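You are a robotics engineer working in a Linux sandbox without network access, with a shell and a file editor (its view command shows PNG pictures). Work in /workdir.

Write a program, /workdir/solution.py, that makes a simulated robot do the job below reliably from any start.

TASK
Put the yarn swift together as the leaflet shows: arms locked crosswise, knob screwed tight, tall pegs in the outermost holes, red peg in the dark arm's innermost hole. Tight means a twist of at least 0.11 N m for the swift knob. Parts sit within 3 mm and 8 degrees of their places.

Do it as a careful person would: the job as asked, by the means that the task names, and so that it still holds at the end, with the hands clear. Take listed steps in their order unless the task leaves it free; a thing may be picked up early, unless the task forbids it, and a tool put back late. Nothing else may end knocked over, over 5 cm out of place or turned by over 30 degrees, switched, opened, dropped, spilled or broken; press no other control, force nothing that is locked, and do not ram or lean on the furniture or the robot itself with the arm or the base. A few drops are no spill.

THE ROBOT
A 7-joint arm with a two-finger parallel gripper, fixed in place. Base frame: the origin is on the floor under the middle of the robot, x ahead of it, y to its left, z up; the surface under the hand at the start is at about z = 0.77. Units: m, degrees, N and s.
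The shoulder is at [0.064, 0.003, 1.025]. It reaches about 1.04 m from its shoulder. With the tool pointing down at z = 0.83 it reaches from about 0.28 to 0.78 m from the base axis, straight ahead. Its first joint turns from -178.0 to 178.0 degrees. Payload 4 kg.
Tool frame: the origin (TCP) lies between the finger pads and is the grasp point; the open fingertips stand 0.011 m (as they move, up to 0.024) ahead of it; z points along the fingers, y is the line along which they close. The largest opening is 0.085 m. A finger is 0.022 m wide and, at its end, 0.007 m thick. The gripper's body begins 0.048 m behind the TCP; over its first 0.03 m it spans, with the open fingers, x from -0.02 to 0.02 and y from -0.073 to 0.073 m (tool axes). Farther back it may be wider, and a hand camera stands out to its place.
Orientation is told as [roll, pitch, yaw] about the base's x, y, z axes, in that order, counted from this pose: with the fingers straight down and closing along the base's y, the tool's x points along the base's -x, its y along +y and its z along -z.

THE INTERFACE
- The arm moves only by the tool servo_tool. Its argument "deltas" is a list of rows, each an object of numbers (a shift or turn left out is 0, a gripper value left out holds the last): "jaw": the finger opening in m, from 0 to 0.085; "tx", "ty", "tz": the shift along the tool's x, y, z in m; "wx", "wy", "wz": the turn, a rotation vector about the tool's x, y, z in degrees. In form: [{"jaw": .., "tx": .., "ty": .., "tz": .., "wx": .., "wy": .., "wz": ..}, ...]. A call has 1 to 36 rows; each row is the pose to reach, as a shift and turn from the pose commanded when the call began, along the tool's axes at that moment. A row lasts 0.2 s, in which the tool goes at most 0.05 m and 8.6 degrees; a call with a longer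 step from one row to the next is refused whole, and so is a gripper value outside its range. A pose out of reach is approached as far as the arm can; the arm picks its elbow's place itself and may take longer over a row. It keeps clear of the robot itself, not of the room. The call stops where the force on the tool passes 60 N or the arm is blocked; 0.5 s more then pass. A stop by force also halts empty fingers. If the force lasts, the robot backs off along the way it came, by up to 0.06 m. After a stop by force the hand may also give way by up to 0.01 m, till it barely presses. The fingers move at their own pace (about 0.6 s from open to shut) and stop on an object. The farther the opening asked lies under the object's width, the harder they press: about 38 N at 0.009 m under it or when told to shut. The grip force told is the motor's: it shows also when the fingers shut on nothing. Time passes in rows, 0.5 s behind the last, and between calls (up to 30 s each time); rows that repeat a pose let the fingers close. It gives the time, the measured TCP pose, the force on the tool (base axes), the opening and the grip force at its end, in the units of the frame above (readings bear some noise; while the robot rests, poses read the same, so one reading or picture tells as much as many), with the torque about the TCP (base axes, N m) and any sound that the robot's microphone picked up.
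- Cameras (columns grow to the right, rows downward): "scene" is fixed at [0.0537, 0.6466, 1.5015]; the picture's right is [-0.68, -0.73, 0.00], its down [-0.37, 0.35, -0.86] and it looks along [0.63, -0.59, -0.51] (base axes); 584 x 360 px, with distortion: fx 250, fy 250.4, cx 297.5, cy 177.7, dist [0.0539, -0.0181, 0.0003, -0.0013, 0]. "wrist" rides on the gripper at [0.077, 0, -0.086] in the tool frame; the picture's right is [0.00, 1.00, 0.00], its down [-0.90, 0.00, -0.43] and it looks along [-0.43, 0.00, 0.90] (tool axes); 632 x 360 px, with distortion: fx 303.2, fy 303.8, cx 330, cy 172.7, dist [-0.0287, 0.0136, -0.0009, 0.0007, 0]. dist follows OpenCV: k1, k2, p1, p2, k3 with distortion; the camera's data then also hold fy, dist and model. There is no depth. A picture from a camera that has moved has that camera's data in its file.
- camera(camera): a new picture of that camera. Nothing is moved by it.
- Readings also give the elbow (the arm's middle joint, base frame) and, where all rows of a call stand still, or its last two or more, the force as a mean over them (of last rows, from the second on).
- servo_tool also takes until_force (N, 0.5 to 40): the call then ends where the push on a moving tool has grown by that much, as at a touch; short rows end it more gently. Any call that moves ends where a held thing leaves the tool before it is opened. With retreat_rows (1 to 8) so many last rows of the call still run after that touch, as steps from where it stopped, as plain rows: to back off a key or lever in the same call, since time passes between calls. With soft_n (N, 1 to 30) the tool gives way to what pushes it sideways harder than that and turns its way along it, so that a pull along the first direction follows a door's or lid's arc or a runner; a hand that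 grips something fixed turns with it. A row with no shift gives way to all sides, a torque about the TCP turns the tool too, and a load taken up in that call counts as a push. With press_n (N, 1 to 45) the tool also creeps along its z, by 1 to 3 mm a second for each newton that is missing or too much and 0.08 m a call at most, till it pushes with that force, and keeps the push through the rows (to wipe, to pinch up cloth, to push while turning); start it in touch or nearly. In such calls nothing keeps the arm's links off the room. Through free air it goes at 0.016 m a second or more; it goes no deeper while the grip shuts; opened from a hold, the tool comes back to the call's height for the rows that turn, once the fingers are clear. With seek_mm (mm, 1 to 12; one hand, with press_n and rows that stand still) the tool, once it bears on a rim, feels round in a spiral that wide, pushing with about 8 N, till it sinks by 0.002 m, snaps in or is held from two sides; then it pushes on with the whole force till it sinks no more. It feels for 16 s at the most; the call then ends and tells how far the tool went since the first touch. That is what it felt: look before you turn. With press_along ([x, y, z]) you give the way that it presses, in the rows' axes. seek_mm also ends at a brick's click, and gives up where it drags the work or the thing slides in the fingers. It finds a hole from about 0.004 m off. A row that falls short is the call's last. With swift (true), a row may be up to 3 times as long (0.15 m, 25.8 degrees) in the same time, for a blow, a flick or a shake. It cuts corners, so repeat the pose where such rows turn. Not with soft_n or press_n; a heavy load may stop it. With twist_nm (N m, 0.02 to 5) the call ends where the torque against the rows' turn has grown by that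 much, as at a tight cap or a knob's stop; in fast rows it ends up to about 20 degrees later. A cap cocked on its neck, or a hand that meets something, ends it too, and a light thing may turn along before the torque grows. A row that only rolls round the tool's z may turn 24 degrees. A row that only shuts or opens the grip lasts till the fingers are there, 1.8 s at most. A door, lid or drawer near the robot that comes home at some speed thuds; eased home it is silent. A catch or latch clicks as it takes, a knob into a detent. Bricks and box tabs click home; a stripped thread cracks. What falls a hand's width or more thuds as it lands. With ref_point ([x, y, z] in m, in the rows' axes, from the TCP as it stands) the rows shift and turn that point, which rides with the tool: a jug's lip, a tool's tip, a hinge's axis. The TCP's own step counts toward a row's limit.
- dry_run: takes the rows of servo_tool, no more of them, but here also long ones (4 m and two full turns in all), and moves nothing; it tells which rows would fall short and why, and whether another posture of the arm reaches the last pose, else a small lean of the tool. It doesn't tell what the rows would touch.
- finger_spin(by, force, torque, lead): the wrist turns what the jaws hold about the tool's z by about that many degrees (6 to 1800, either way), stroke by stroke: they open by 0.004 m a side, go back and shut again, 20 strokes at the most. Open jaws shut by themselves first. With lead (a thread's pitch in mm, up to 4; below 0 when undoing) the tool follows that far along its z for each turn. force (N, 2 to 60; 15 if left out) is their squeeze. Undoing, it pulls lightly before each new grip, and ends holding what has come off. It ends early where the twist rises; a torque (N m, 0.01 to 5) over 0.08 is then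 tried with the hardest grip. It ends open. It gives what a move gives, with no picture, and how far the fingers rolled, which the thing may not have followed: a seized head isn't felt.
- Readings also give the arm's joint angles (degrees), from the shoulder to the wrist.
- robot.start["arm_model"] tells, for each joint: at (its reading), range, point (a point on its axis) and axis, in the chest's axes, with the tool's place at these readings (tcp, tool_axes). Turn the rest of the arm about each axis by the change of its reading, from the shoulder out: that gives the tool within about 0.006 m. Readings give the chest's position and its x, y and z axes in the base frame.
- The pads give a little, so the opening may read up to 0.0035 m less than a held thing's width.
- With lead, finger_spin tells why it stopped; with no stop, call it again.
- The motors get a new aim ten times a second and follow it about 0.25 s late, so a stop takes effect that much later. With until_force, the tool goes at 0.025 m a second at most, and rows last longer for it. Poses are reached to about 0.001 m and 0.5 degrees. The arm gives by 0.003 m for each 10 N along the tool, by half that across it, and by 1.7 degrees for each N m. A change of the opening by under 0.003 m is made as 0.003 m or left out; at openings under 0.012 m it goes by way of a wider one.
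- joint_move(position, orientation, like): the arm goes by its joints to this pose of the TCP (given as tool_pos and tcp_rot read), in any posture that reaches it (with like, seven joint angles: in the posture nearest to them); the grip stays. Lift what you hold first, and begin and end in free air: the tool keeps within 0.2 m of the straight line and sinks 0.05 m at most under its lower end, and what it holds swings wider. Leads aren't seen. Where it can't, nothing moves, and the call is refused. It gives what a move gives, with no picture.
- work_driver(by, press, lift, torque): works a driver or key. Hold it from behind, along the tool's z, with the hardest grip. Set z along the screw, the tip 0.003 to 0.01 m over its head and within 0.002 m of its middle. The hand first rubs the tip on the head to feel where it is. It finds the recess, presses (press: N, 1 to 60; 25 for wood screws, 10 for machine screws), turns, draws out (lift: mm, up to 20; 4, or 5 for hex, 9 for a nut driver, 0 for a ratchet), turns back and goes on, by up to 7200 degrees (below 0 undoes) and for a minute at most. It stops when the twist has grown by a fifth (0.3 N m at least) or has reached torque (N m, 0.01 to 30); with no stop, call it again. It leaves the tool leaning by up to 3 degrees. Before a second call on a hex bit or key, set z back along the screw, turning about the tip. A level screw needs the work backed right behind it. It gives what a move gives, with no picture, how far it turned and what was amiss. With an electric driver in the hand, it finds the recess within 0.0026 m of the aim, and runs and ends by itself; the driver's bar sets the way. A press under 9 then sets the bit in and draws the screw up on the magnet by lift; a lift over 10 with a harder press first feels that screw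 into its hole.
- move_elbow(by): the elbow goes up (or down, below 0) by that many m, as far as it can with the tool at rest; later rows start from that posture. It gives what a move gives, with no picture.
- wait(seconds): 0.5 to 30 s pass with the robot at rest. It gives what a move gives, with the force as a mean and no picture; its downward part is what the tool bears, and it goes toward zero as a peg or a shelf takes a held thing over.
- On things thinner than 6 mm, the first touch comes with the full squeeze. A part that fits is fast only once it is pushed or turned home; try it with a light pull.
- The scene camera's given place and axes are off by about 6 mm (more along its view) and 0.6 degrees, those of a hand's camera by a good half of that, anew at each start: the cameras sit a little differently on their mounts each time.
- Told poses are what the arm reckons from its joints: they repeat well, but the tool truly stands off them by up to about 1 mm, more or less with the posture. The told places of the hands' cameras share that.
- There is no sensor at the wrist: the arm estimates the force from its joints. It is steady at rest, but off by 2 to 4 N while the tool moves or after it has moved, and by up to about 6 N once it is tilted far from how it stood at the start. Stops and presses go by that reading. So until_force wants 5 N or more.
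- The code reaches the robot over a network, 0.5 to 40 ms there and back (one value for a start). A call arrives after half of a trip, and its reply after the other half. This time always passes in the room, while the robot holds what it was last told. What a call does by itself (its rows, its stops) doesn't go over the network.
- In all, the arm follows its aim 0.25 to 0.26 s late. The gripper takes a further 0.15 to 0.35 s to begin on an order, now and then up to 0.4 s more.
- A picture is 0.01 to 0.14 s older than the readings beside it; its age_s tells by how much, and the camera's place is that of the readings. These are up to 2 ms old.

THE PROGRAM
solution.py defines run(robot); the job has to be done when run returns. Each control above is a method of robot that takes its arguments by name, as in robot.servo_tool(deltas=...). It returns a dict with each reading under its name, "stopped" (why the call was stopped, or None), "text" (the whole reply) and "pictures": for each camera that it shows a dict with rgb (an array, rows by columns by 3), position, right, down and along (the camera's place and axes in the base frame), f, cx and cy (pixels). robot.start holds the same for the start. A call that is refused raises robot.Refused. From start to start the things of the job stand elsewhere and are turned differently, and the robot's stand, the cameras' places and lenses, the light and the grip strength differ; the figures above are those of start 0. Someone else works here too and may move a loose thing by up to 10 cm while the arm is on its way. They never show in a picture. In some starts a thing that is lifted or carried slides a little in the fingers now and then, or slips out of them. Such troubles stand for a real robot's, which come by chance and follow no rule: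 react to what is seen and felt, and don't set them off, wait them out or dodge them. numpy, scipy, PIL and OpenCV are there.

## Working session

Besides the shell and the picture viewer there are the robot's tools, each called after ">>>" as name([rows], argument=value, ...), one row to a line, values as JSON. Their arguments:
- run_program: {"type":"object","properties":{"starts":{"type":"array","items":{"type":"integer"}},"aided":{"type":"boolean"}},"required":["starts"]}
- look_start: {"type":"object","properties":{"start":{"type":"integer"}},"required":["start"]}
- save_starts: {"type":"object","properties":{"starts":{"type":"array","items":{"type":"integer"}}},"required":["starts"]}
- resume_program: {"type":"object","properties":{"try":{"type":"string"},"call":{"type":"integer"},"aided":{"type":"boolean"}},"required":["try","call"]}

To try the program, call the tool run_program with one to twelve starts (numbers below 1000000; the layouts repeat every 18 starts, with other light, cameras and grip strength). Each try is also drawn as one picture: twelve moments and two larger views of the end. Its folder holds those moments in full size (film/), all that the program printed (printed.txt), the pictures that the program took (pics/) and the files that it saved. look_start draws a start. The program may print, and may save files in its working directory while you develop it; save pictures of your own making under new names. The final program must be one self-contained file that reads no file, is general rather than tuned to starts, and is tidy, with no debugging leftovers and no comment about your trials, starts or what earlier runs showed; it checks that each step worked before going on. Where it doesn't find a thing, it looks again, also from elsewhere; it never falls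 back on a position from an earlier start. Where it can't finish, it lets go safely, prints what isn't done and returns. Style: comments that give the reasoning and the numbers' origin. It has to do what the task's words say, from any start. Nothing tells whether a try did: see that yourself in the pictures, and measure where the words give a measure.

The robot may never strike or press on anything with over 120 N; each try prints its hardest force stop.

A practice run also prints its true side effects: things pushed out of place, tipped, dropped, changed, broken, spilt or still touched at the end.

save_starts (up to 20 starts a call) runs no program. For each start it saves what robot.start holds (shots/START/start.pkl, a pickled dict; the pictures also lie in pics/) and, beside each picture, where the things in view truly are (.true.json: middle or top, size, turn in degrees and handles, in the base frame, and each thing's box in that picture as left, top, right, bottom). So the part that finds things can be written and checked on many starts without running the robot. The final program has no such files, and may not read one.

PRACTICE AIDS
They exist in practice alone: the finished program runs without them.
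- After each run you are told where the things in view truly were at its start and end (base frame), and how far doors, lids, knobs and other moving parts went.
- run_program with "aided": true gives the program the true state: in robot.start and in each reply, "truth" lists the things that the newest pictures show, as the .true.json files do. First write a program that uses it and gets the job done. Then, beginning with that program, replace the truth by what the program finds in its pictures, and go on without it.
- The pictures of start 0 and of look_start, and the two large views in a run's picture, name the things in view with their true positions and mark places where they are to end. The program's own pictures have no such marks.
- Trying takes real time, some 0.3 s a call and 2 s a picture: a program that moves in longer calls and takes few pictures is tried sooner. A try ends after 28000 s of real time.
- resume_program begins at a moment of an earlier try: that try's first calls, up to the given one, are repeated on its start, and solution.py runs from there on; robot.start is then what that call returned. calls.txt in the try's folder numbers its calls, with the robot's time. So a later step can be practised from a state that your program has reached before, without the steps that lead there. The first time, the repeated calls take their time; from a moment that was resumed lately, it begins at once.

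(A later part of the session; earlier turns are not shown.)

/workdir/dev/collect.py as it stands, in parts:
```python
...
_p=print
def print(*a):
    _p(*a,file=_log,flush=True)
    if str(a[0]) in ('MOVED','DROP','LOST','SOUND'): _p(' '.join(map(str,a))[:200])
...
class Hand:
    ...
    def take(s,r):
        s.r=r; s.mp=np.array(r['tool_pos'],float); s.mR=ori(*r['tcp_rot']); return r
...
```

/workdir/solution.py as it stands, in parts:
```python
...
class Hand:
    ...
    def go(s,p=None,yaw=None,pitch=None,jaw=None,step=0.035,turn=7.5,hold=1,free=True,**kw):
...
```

View /workdir/dev/v.png

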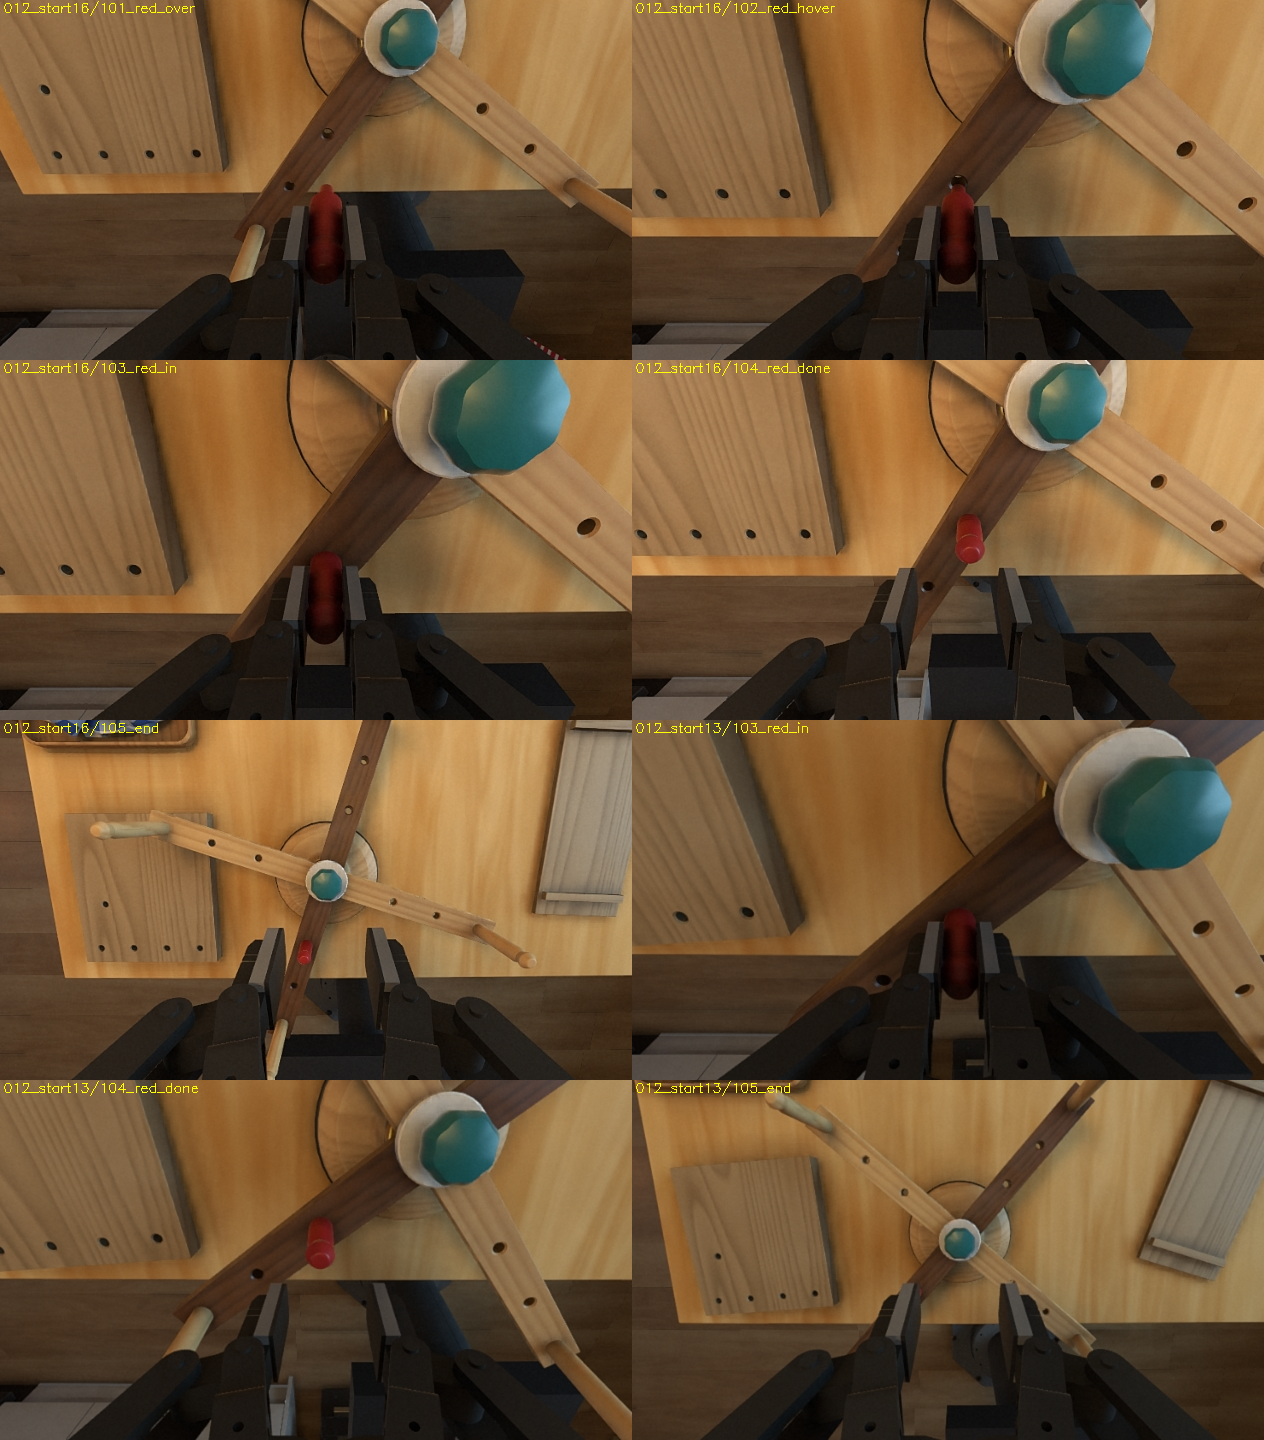

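```bash
cd /workdir; tail -22 runs/012_start16/calls.txt | cut -c1-160; cat > dev/expA.py <<'E'
exec(open('/workdir/dev/collect.py').read().split('def run(robot)')[0]) if False else None
E
python - <<'E'
base=open('/workdir/dev/collect.py').read().split('def run(robot)')[0]
open('/workdir/dev/base2.py','w').write(base+'''
def state(h,tag=''):
    r=h.robot.camera(camera='scene'); tr=r['truth']; tr=tr['things'] if isinstance(tr,dict) else tr
    s=''
    for t in tr:
        if 'size' in t and any(k in t['name'] for k in ('arm','peg','collar')) and 'board' not in t['name']:
            s+=f"|{t['name'][0]} {int(round(t['centre'][2]*1000))} y{t['yaw']:.0f} t{t['tilt']}"
    _p(tag,h.r['time'],s)
''')
open('/workdir/solution.py','w').write(open('/workdir/dev/base2.py').read()+'''
def run(robot):
    h=Hand(robot); h.yaw=180; h.pitch=15
    for k in range(12):
        h.take(robot.wait(seconds=3)); state(h)
''')
E
```

```text
236 440.0 s servo_tool
237 440.0 s camera
238 443.1 s servo_tool
239 443.1 s camera
240 444.4 s servo_tool
241 444.4 s camera
242 445.8 s servo_tool
243 445.8 s camera
244 447.3 s servo_tool
245 450.4 s servo_tool
246 450.4 s camera
247 452.1 s servo_tool
248 452.1 s camera
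249 453.0 s servo_tool
250 454.9 s servo_tool
251 454.9 s camera
252 456.8 s servo_tool
253 458.1 s servo_tool
254 458.1 s camera
255 459.4 s servo_tool
256 460.9 s servo_tool
257 460.9 s camera
```

>>> resume_program(try="012_start16", call=256, aided=true)

```text
start 16: the program ran to its end; ended at 503 s after 24 calls; force stops 0; side effects: sw peg1 does not stay where it was left; picture: runs/013_start16/film.png
truly, at the start (base frame, m): swift foot middle [0.503, 0.118, 0.823], turned 107.0 degrees; brass bearing disc middle [0.535, 0.429, 0.802], turned -90.0 degrees; light swift arm middle [0.585, -0.309, 0.799], turned -3.0 degrees; dark swift arm middle [0.588, -0.243, 0.799], turned -3.0 degrees; white collar middle [0.535, 0.341, 0.801], turned -90.0 degrees; tall swift peg middle [0.392, 0.46, 0.842], turned -90.0 degrees; tall swift peg middle [0.392, 0.41, 0.842], turned -90.0 degrees; tall swift peg middle [0.392, 0.36, 0.842], turned -90.0 degrees; tall swift peg middle [0.392, 0.31, 0.842], turned -90.0 degrees; short red peg middle [0.46, 0.445, 0.812], turned -90.0 degrees; swift knob middle [0.46, 0.365, 0.811], turned -90.0 degrees; peg board middle [0.48, 0.385, 0.783], turned -90.0 degrees; checked napkin middle [0.769, 0.415, 0.807], its own corners [[0.85, 0.32, 0.783], [0.696, 0.455, 0.775], [0.808, 0.497, 0.775], [0.83, 0.472, 0.775]], 23% lying open; linen tray middle [0.79, 0.415, 0.781], turned -90.0 degrees
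truly, at the end (base frame, m): swift foot middle [0.503, 0.118, 0.823], turned 107.0 degrees; light swift arm middle [0.502, 0.118, 0.841], turned 165.0 degrees; dark swift arm middle [0.502, 0.118, 0.841], turned 75.0 degrees; white collar middle [0.502, 0.118, 0.855], turned 29.0 degrees; tall swift peg middle [0.448, -0.084, 0.896], turned 104.0 degrees; tall swift peg middle [0.3, 0.173, 0.895], turned 134.0 degrees; tall swift peg middle [0.704, 0.062, 0.897], turned 161.0 degrees; tall swift peg middle [0.553, 0.316, 0.897], turned -89.0 degrees; short red peg middle [0.478, 0.033, 0.867], turned 122.0 degrees; swift knob middle [0.503, 0.118, 0.877], turned -70.0 degrees; peg board middle [0.48, 0.385, 0.783], turned -90.0 degrees
 464.4 |l 841 y97 t0|d 841 y8 t1|w 855 y-17 t0|t 896 y45 t3|t 896 y-27 t1|t 896 y91 t2|t 897 y127 t5|s 866 y126 t2
 468.0 |l 841 y108 t0|d 841 y18 t1|w 855 y-6 t1|t 896 y9 t2|t 896 y-12 t6|t 896 y71 t5|t 896 y45 t5|s 866 y149 t5
 471.5 |l 841 y118 t0|d 841 y27 t1|w 855 y1 t1|t 896 y2 t2|t 895 y-21 t3|t 897 y108 t4|t 896 y120 t1|s 866 y-176 t3
 475.0 |l 841 y118 t0|d 841 y28 t1|w 855 y0 t1|t 898 y14 t1|t 896 y28 t0|t 897 y90 t6|t 894 y104 t4|s 867 y178 t4
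 478.5 |l 841 y136 t1|d 841 y46 t1|w 855 y17 t1|t 894 y-7 t4|t 897 y96 t3|t 895 y143 t2|t 899 y78 t1|s 865 y-148 t1
 482.0 |l 841 y139 t0|d 841 y48 t0|w 855 y26 t0|t 894 y65 t1|t 896 y80 t1|t 896 y138 t1|t 897 y129 t5|s 865 y-161 t4
 485.5 |l 841 y138 t0|d 841 y49 t1|w 855 y21 t0|t 896 y67 t1|t 896 y79 t2|t 896 y92 t4|t 896 y136 t2|s 866 y115 t2
 489.0 |l 841 y137 t0|d 841 y46 t0|w 855 y13 t0|t 896 y61 t1|t 896 y50 t1|t 896 y136 t2|t 896 y155 t5|s 865 y119 t2
 492.5 |l 841 y147 t1|d 841 y58 t0|w 855 y21 t0|t 896 y91 t1|t 895 y86 t0|t 896 y78 t2|t 896 y145 t6|s 866 y133 t2
 496.1 |l 841 y152 t0|d 841 y63 t1|w 855 y15 t0|t 894 y120 t1|t 896 y124 t4|t 896 y93 t5|t 898 y179 t1|s 865 y-149 t2
 499.6 |l 841 y161 t0|d 841 y72 t0|w 855 y25 t1|t 896 y110 t4|t 896 y124 t5|t 895 y125 t0|t 895 y-77 t0|s 866 y-147 t2
 503.1 |l 841 y165 t0|d 841 y75 t0|w 855 y29 t0|t 896 y104 t0|t 895 y134 t1|t 897 y161 t1|t 897 y-89 t6|s 867 y122 t6
```

```bash
cd /workdir; python - <<'E'
open('/workdir/solution.py','w').write(open('/workdir/dev/base2.py').read()+'''
def run(robot):
    h=Hand(robot); h.yaw=180; h.pitch=15
    F=[0.503,0.118]
    h.go([*F,0.95],180,0,jaw=0.040); state(h,'over')
    h.go([*F,0.89]); 
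    for push in (0.001,0.003):
        h.go([*F,0.86+0.0228-push],step=0.004,free=False); _p(h.r['force'],h.r['tool_pos']); state(h,'press')
        for k in range(3):
            h.take(robot.wait(seconds=1)); state(h)
        h.go([*F,0.888],step=0.001); state(h,'up')
        for k in range(2):
            h.take(robot.wait(seconds=2)); state(h)
    h.go([*F,1.0])
''')
E
```

```text
(no output)
```

>>> resume_program(try="012_start16", call=256, aided=true)

```text
start 16: the program ran to its end; ended at 492 s after 32 calls; force stops 0; side effects: none; picture: runs/014_start16/film.png
truly, at the start (base frame, m): swift foot middle [0.503, 0.118, 0.823], turned 107.0 degrees; brass bearing disc middle [0.535, 0.429, 0.802], turned -90.0 degrees; light swift arm middle [0.585, -0.309, 0.799], turned -3.0 degrees; dark swift arm middle [0.588, -0.243, 0.799], turned -3.0 degrees; white collar middle [0.535, 0.341, 0.801], turned -90.0 degrees; tall swift peg middle [0.392, 0.46, 0.842], turned -90.0 degrees; tall swift peg middle [0.392, 0.41, 0.842], turned -90.0 degrees; tall swift peg middle [0.392, 0.36, 0.842], turned -90.0 degrees; tall swift peg middle [0.392, 0.31, 0.842], turned -90.0 degrees; short red peg middle [0.46, 0.445, 0.812], turned -90.0 degrees; swift knob middle [0.46, 0.365, 0.811], turned -90.0 degrees; peg board middle [0.48, 0.385, 0.783], turned -90.0 degrees; checked napkin middle [0.769, 0.415, 0.807], its own corners [[0.85, 0.32, 0.783], [0.696, 0.455, 0.775], [0.808, 0.497, 0.775], [0.83, 0.472, 0.775]], 23% lying open; linen tray middle [0.79, 0.415, 0.781], turned -90.0 degrees
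truly, at the end (base frame, m): swift foot middle [0.503, 0.118, 0.823], turned 107.0 degrees; brass bearing disc middle [0.503, 0.118, 0.826], turned -88.0 degrees; light swift arm middle [0.503, 0.118, 0.841], turned 100.0 degrees; dark swift arm middle [0.503, 0.118, 0.841], turned 11.0 degrees; white collar middle [0.502, 0.118, 0.855], turned -18.0 degrees; tall swift peg middle [0.297, 0.076, 0.895], turned 168.0 degrees; tall swift peg middle [0.464, 0.324, 0.895], turned 4.0 degrees; tall swift peg middle [0.541, -0.089, 0.895], turned 122.0 degrees; tall swift peg middle [0.709, 0.159, 0.895], turned -165.0 degrees; short red peg middle [0.414, 0.1, 0.865], turned 101.0 degrees; swift knob middle [0.503, 0.118, 0.877], turned -70.0 degrees; peg board middle [0.48, 0.385, 0.783], turned -90.0 degrees; yarn swift leaflet middle [0.874, 0.06, 0.903], turned -85.0 degrees; checked napkin middle [0.769, 0.415, 0.807], its own corners [[0.85, 0.32, 0.783], [0.696, 0.455, 0.775], [0.808, 0.497, 0.775], [0.83, 0.472, 0.775]], 23% lying open
over 462.6 |l 841 y82 t0|d 841 y-8 t1|w 855 y-35 t1|t 896 y50 t0|t 896 y-5 t0|t 895 y80 t0|t 896 y147 t4|s 866 y126 t0
[-0.8, -1.2, 2.1] [0.5037, 0.1185, 0.8824]
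press 465.1 |l 841 y102 t0|d 841 y12 t0|w 855 y-14 t0|t 896 y32 t2|t 896 y4 t2|t 896 y112 t3|t 896 y139 t2|s 866 y132 t2
 466.6 |l 841 y101 t1|d 841 y11 t0|w 855 y-14 t0|t 896 y101 t2|t 899 y2 t1|t 894 y153 t3|t 896 y169 t3|s 866 y85 t1
 468.1 |l 841 y98 t0|d 841 y9 t1|w 855 y-17 t0|t 897 y126 t3|t 896 y10 t2|t 896 y125 t7|t 895 y161 t0|s 867 y100 t2
 469.6 |l 841 y100 t0|d 841 y11 t0|w 855 y-18 t0|t 895 y168 t0|t 896 y4 t0|t 895 y122 t0|t 895 y-165 t0|s 865 y101 t0
up 471.7 |l 841 y100 t0|d 841 y11 t0|w 855 y-18 t0|t 895 y168 t0|t 895 y4 t0|t 895 y122 t0|t 895 y-165 t0|s 865 y101 t0
 474.2 |l 841 y100 t0|d 841 y11 t0|w 855 y-18 t0|t 895 y168 t0|t 895 y4 t0|t 895 y122 t0|t 895 y-165 t0|s 865 y101 t0
 476.7 |l 841 y100 t0|d 841 y11 t0|w 855 y-18 t0|t 895 y168 t0|t 895 y4 t0|t 895 y122 t0|t 895 y-165 t0|s 865 y101 t0
[-1.1, 0.5, 5.7] [0.5033, 0.1186, 0.8822]
press 478.1 |l 841 y100 t0|d 841 y11 t0|w 855 y-18 t0|t 895 y168 t0|t 896 y4 t0|t 895 y122 t0|t 895 y-165 t0|s 865 y101 t0
 479.6 |l 841 y100 t0|d 841 y11 t0|w 855 y-18 t0|t 895 y168 t0|t 896 y4 t0|t 895 y122 t0|t 895 y-165 t0|s 865 y101 t0
 481.1 |l 841 y100 t0|d 841 y11 t0|w 855 y-18 t0|t 895 y168 t0|t 896 y4 t0|t 895 y122 t0|t 895 y-165 t0|s 865 y101 t0
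 482.6 |l 841 y100 t0|d 841 y11 t0|w 855 y-18 t0|t 895 y168 t0|t 896 y4 t0|t 895 y122 t0|t 895 y-165 t0|s 865 y101 t0
up 485.1 |l 841 y100 t0|d 841 y11 t0|w 855 y-18 t0|t 895 y168 t0|t 895 y4 t0|t 895 y122 t0|t 895 y-165 t0|s 865 y101 t0
 487.6 |l 841 y100 t0|d 841 y11 t0|w 855 y-18 t0|t 895 y168 t0|t 895 y4 t0|t 895 y122 t0|t 895 y-165 t0|s 865 y101 t0
 490.1 |l 841 y100 t0|d 841 y11 t0|w 855 y-18 t0|t 895 y168 t0|t 895 y4 t0|t 895 y122 t0|t 895 y-165 t0|s 865 y101 t0
```

```bash
cd /workdir; python - <<'E'
open('/workdir/solution.py','w').write(open('/workdir/dev/base2.py').read()+'''
def tru(h):
    r=h.robot.camera(camera='wrist'); tr=r['truth']; tr=tr['things'] if isinstance(tr,dict) else tr
    return [t for t in tr if 'size' in t]
def rattle(h):
    a=[t for t in tru(h) if 'peg' in t['name'] and 'board' not in t['name']]
    return sum(t['tilt'] for t in a), [round(t['yaw']) for t in a], [round(t['centre'][2]*1000) for t in a]
def run(robot):
    h=Hand(robot); h.yaw=180; h.pitch=0
    F=np.array([0.503,0.118])
    red=lambda: [t for t in tru(h) if 'red' in t['name']][0]
    hole=np.array(red()['centre'][:2])
    for dz,dx in ((2,0),(4,0),(1,0),(8,0),(2,1),(2,-1),(0,0),(2,0),(-0.5,0),(2,0),(-1,0)):
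        t=red(); d=h.mp-t['centre']; u=(hole-F)/np.linalg.norm(hole-F)
        h.go(np.r_[hole+u*dx/1000,0.856+0.0325]+d)
        h.go(np.r_[hole+u*dx/1000,0.833+0.0325+dz/1000]+d,step=0.003,free=False); a=rattle(h); f=h.r['force']
        h.go(jaw=0.036,hold=3,free=False); b=rattle(h); h.go(h.p+[0,0,0.06],step=0.02); h.take(robot.wait(seconds=2)); c=rattle(h)
        _p(dz,dx,f,a,b,c)
        k=0
        while rattle(h)[0]>1 and k<3:
            k+=1
            h.go([*h.p[:2],0.95]); h.go([*F,0.95],jaw=0.040); h.go([*F,0.89]); h.go([*F,0.86+0.0228-0.004],step=0.004,free=False); f=h.r['force']
            o=[rattle(h)[0]]
            for j in range(3): h.take(robot.wait(seconds=1)); o.append(rattle(h)[0])
            h.go([*F,0.888],step=0.001); h.go([*F,0.97]); _p('  steadied',f,o,rattle(h))
        hole=np.array(red()['centre'][:2])
        h.go([*hole,0.95],jaw=0.036); h.go([*hole,0.889],step=0.02); h.go(jaw=0,hold=3,free=False); h.go(h.p+[0,0,0.03],step=0.005); _p('  lifted',rattle(h))
''')
E
```

```text
(no output)
```

>>> resume_program(try="012_start16", call=249, aided=true)

```text
start 16: the program ran to its end; ended at 618 s after 177 calls; force stops 0; side effects: sw tail is still touched; picture: runs/015_start16/film.png
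truly, at the start (base frame, m): swift foot middle [0.503, 0.118, 0.823], turned 107.0 degrees; brass bearing disc middle [0.535, 0.429, 0.802], turned -90.0 degrees; light swift arm middle [0.585, -0.309, 0.799], turned -3.0 degrees; dark swift arm middle [0.588, -0.243, 0.799], turned -3.0 degrees; white collar middle [0.535, 0.341, 0.801], turned -90.0 degrees; tall swift peg middle [0.392, 0.46, 0.842], turned -90.0 degrees; tall swift peg middle [0.392, 0.41, 0.842], turned -90.0 degrees; tall swift peg middle [0.392, 0.36, 0.842], turned -90.0 degrees; tall swift peg middle [0.392, 0.31, 0.842], turned -90.0 degrees; short red peg middle [0.46, 0.445, 0.812], turned -90.0 degrees; swift knob middle [0.46, 0.365, 0.811], turned -90.0 degrees; peg board middle [0.48, 0.385, 0.783], turned -90.0 degrees; checked napkin middle [0.769, 0.415, 0.807], its own corners [[0.85, 0.32, 0.783], [0.696, 0.455, 0.775], [0.808, 0.497, 0.775], [0.83, 0.472, 0.775]], 23% lying open; linen tray middle [0.79, 0.415, 0.781], turned -90.0 degrees
truly, at the end (base frame, m): swift foot middle [0.503, 0.118, 0.823], turned 107.0 degrees; brass bearing disc middle [0.503, 0.118, 0.826], turned -90.0 degrees; light swift arm middle [0.503, 0.117, 0.841], turned 53.0 degrees; dark swift arm middle [0.503, 0.117, 0.841], turned -37.0 degrees; white collar middle [0.503, 0.118, 0.855], turned -61.0 degrees; tall swift peg middle [0.334, 0.243, 0.895], turned -7.0 degrees; tall swift peg middle [0.628, 0.286, 0.895], turned -119.0 degrees; tall swift peg middle [0.378, -0.051, 0.895], turned -16.0 degrees; tall swift peg middle [0.671, -0.009, 0.895], turned -126.0 degrees; short red peg middle [0.432, 0.171, 0.896], turned -14.0 degrees; swift knob middle [0.503, 0.118, 0.877], turned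 -70.0 degrees; peg board middle [0.48, 0.385, 0.783], turned -90.0 degrees; checked napkin middle [0.769, 0.415, 0.807], its own corners [[0.85, 0.32, 0.783], [0.696, 0.455, 0.775], [0.808, 0.497, 0.775], [0.83, 0.472, 0.775]], 23% lying open
18, -16, -157, -1], [895, 895, 895, 895, 865])
  lifted (0, [1, -118, -16, -157, -1], [895, 895, 895, 895, 896])
1 0 [0.0, 0.2, 1.6] (0, [1, -118, -16, -157, -1], [895, 895, 895, 895, 867]) (0, [1, -118, -16, -157, -1], [895, 895, 895, 895, 865]) (0, [1, -118, -16, -157, -1], [895, 895, 895, 895, 865])
  lifted (0, [1, -118, -16, -157, -1], [895, 895, 895, 895, 896])
8 0 [-0.4, 0.2, 1.2] (0, [1, -118, -16, -156, -1], [895, 895, 895, 895, 874]) (0, [1, -118, -16, -156, -2], [895, 895, 895, 895, 865]) (0, [1, -118, -16, -156, -2], [895, 895, 895, 895, 865])
  lifted (0, [1, -118, -16, -157, -3], [895, 895, 895, 895, 896])
2 1 [-0.8, -0.8, 1.8] (1, [1, -118, -16, -157, -3], [895, 895, 895, 895, 867]) (0, [1, -118, -16, -157, -3], [895, 895, 895, 895, 865]) (0, [1, -118, -16, -157, -3], [895, 895, 895, 895, 865])
  lifted (0, [1, -118, -16, -157, -4], [895, 895, 895, 895, 895])
2 -1 [-0.2, 0.4, 1.4] (0, [-11, -118, -16, -156, -4], [896, 895, 895, 895, 868]) (0, [-11, -118, -16, -156, -5], [895, 895, 895, 895, 865]) (0, [-11, -118, -16, -156, -5], [895, 895, 895, 895, 865])
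  lifted (0, [-11, -118, -16, -156, -6], [895, 895, 895, 895, 896])
0 0 [-0.1, 0.4, 1.1] (0, [-11, -118, -16, -157, -6], [895, 895, 895, 895, 866]) (0, [-11, -118, -16, -157, -6], [895, 895, 895, 895, 865]) (0, [-11, -118, -16, -157, -6], [895, 895, 895, 895, 865])
  lifted (0, [-12, -118, -16, -157, -6], [895, 895, 895, 895, 896])
2 0 [-1.9, 1.4, 0.5] (0, [-12, -118, -16, -157, -6], [895, 895, 895, 896, 868]) (0, [-12, -118, -16, -157, -9], [895, 895, 895, 896, 865]) (0, [-12, -118, -16, -157, -9], [895, 895, 895, 896, 865])
  lifted (0, [-12, -118, -16, -156, -10], [895, 895, 895, 895, 895])
-0.5 0 [0.1, 0.8, 1.3] (0, [-18, -119, -17, -142, -10], [895, 895, 895, 896, 865]) (0, [-18, -119, -17, -142, -10], [895, 895, 895, 895, 865]) (0, [-18, -119, -17, -142, -10], [895, 895, 895, 895, 865])
  lifted (0, [-18, -119, -17, -142, -12], [895, 895, 895, 895, 895])
2 0 [-0.3, 0.9, -0.4] (2, [-36, -119, -17, -125, -12], [896, 896, 895, 896, 868]) (0, [-36, -119, -17, -126, -14], [895, 895, 895, 895, 865]) (0, [-36, -119, -17, -126, -14], [895, 895, 895, 895, 865])
  lifted (0, [-35, -119, -17, -126, -14], [895, 895, 895, 895, 895])
-1 0 [-0.3, 0.1, 1.0] (0, [-36, -119, -17, -126, -14], [895, 895, 895, 896, 866]) (0, [-36, -119, -17, -126, -14], [895, 895, 895, 895, 865]) (0, [-36, -119, -17, -126, -14], [895, 895, 895, 895, 865])
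  lifted (1, [-7, -119, -16, -126, -14], [895, 895, 895, 895, 896])
```

```bash
cd /workdir
python dev/show.py runs/011_start{1,4,5,6,7,8,9}/001*.pkl runs/012_start1{0,1,2,3,4,5,6,7}/001*.pkl -c 3 -s 0.75
```

```text
(no output)
```

View /workdir/dev/v.png

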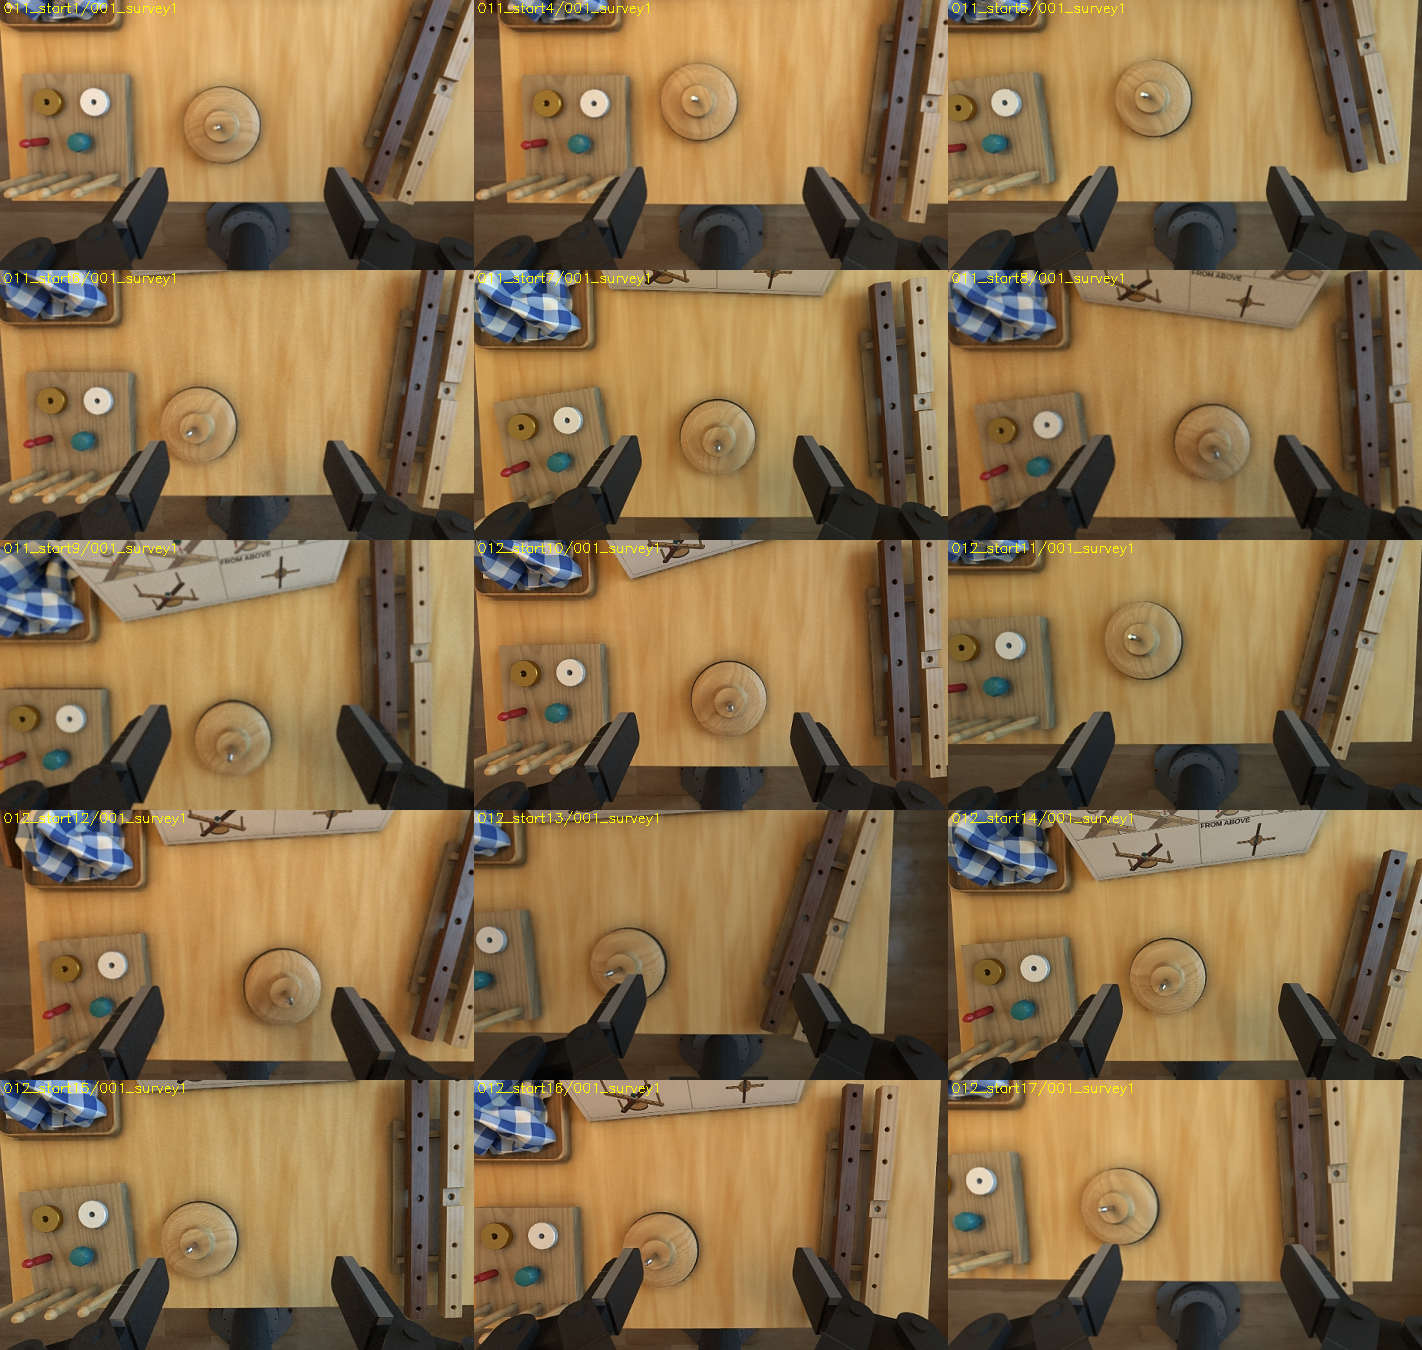

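```bash
cd /workdir; d=runs/012_start14; python dev/show.py $d/06[0-6]*.pkl $d/07[45]*.pkl $d/08[34]*.pkl $d/09[23]*.pkl $d/09[79]*.pkl -c 3 -s 0.8; grep -h "HAND" runs/012_start1*/log.txt | grep -E "hover" | awk '{ $1=""; print }' | grep -vE "tilt [01] " | cut -c1-120
```

```text
 dark_hover 109.9 [38.8 -0.1 21.6] tilt 6 yaw -180 w 0.032 36.8
 light_hover 78.1 [39.4 -0.1 16.6] tilt 2 yaw -180 w 0.0321 22.7
 light_hover 78.7 [40.3 0.4 17.6] tilt 3 yaw -180 w 0.0319 32.5
 dark_hover 106.5 [40.3 0.2 18.7] tilt 4 yaw -180 w 0.0319 32.7
```

View /workdir/dev/v.png

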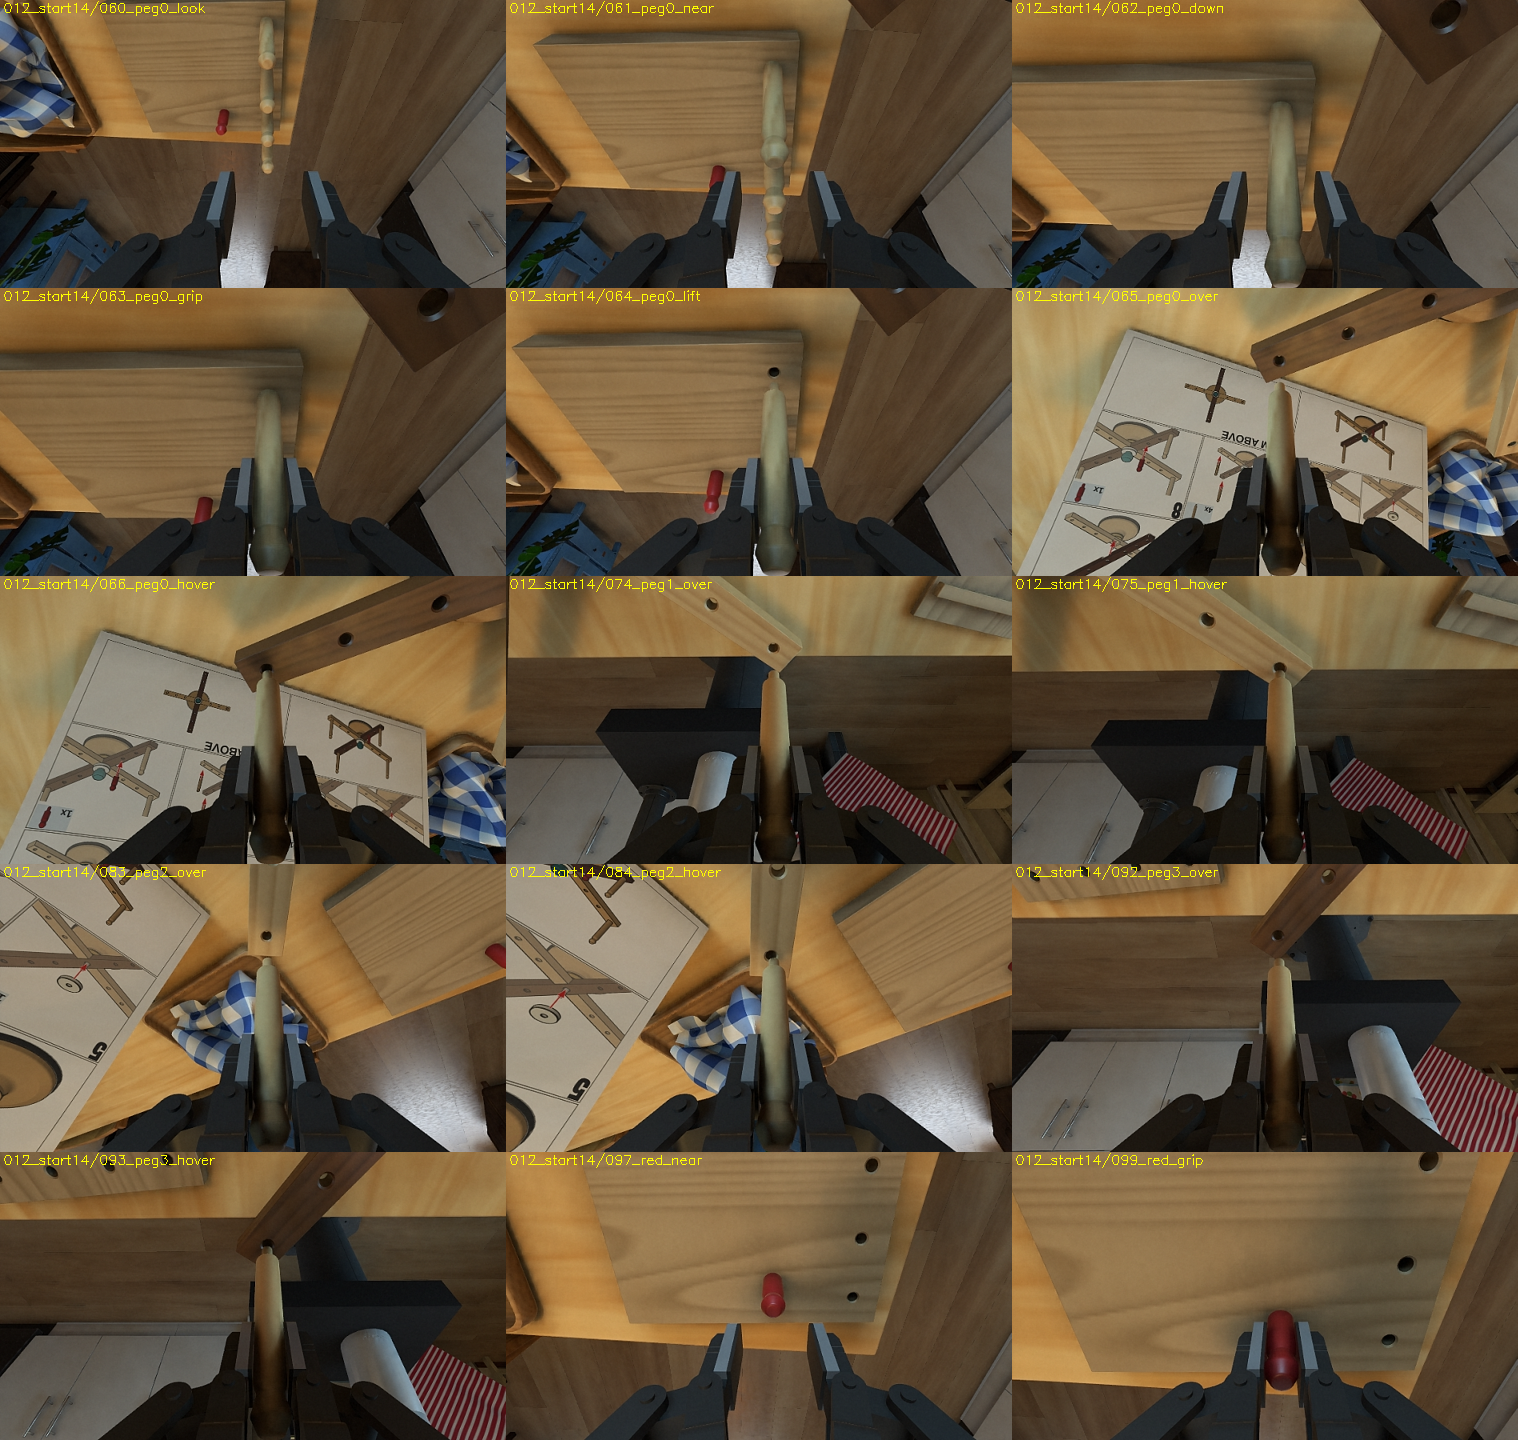

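```bash
cd /workdir; python - <<'E'
import glob,re,numpy as np
for f in sorted(glob.glob('runs/01[12]_start*/log.txt')):
    d={}
    for l in open(f):
        m=re.match(r'\s*HAND (\w+?)_(\w+) ([\d.]+) \[(.*?)\] tilt (\d+) yaw (-?\d+) w ([\d.]+) ([\d.]+)',l)
        if m: d.setdefault(m[1],[]).append((m[2],float(m[3]),np.array(m[4].split(),float),int(m[5]),int(m[6]),float(m[7]),float(m[8])))
    for k,v in d.items():
        v=[x for x in v if x[0] in('grip','lift','way','over','hover')]
        if len(v)<2: continue
        ch=max(np.linalg.norm(x[2]-v[0][2]) for x in v); tl=max(x[3] for x in v)
        if ch>1.9 or tl>1: print(f.split('/')[1],k,v[0][6],' '.join(f"{x[0]}:{x[2].round(0).astype(int)}t{x[3]}" for x in v))
E
```

```text
011_start1 peg1 36.9 grip:[10  1 31]t0 lift:[10  0 32]t0 over:[11  0 32]t0 hover:[11 -1 32]t0
011_start4 disc 19.9 grip:[-23  -9  29]t0 lift:[-23  -9  50]t0
011_start5 dark 32.4 grip:[36  0 21]t0 lift:[36  1 21]t0 way:[36  0 21]t0 over:[35  0 30]t6 hover:[34  0 30]t6
011_start8 peg1 27.1 grip:[11 -1 32]t0 lift:[11 -1 32]t0 over:[10  0 32]t0 hover:[11  0 33]t0
012_start11 dark 36.9 grip:[39  0 14]t0 lift:[39  0 14]t0 way:[39 -1 13]t0 over:[39  0 21]t6 hover:[39  0 22]t6
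012_start13 peg1 33.9 grip:[ 9  1 31]t0 lift:[10  0 31]t0 over:[10  0 32]t0 hover:[10  0 31]t0
012_start14 light 23.0 grip:[39  0 13]t0 lift:[38  0 14]t0 way:[39  0 14]t0 over:[39  0 16]t2 hover:[39  0 17]t2
012_start16 light 32.6 grip:[40  0 13]t0 lift:[40  0 13]t0 way:[40  0 18]t4 over:[40  0 17]t3 hover:[40  0 18]t3
012_start16 dark 32.8 grip:[40  0 13]t0 lift:[40  0 13]t0 way:[40  0 13]t0 over:[41  0 18]t4 hover:[40  0 19]t4
012_start17 disc 17.8 grip:[  0 -24  71]t0 lift:[ -2 -25  82]t0
```

```bash
cd /workdir; python dev/show.py runs/005_start0/side0.pkl -c 1 -s 2.2 -o dev/v.png; python dev/show.py runs/012_start14/004*.pkl runs/012_start11/005*.pkl -c 2 -s 3 --crop 215 10 450 250 -o dev/v2.png
```

```text
(no output)
```

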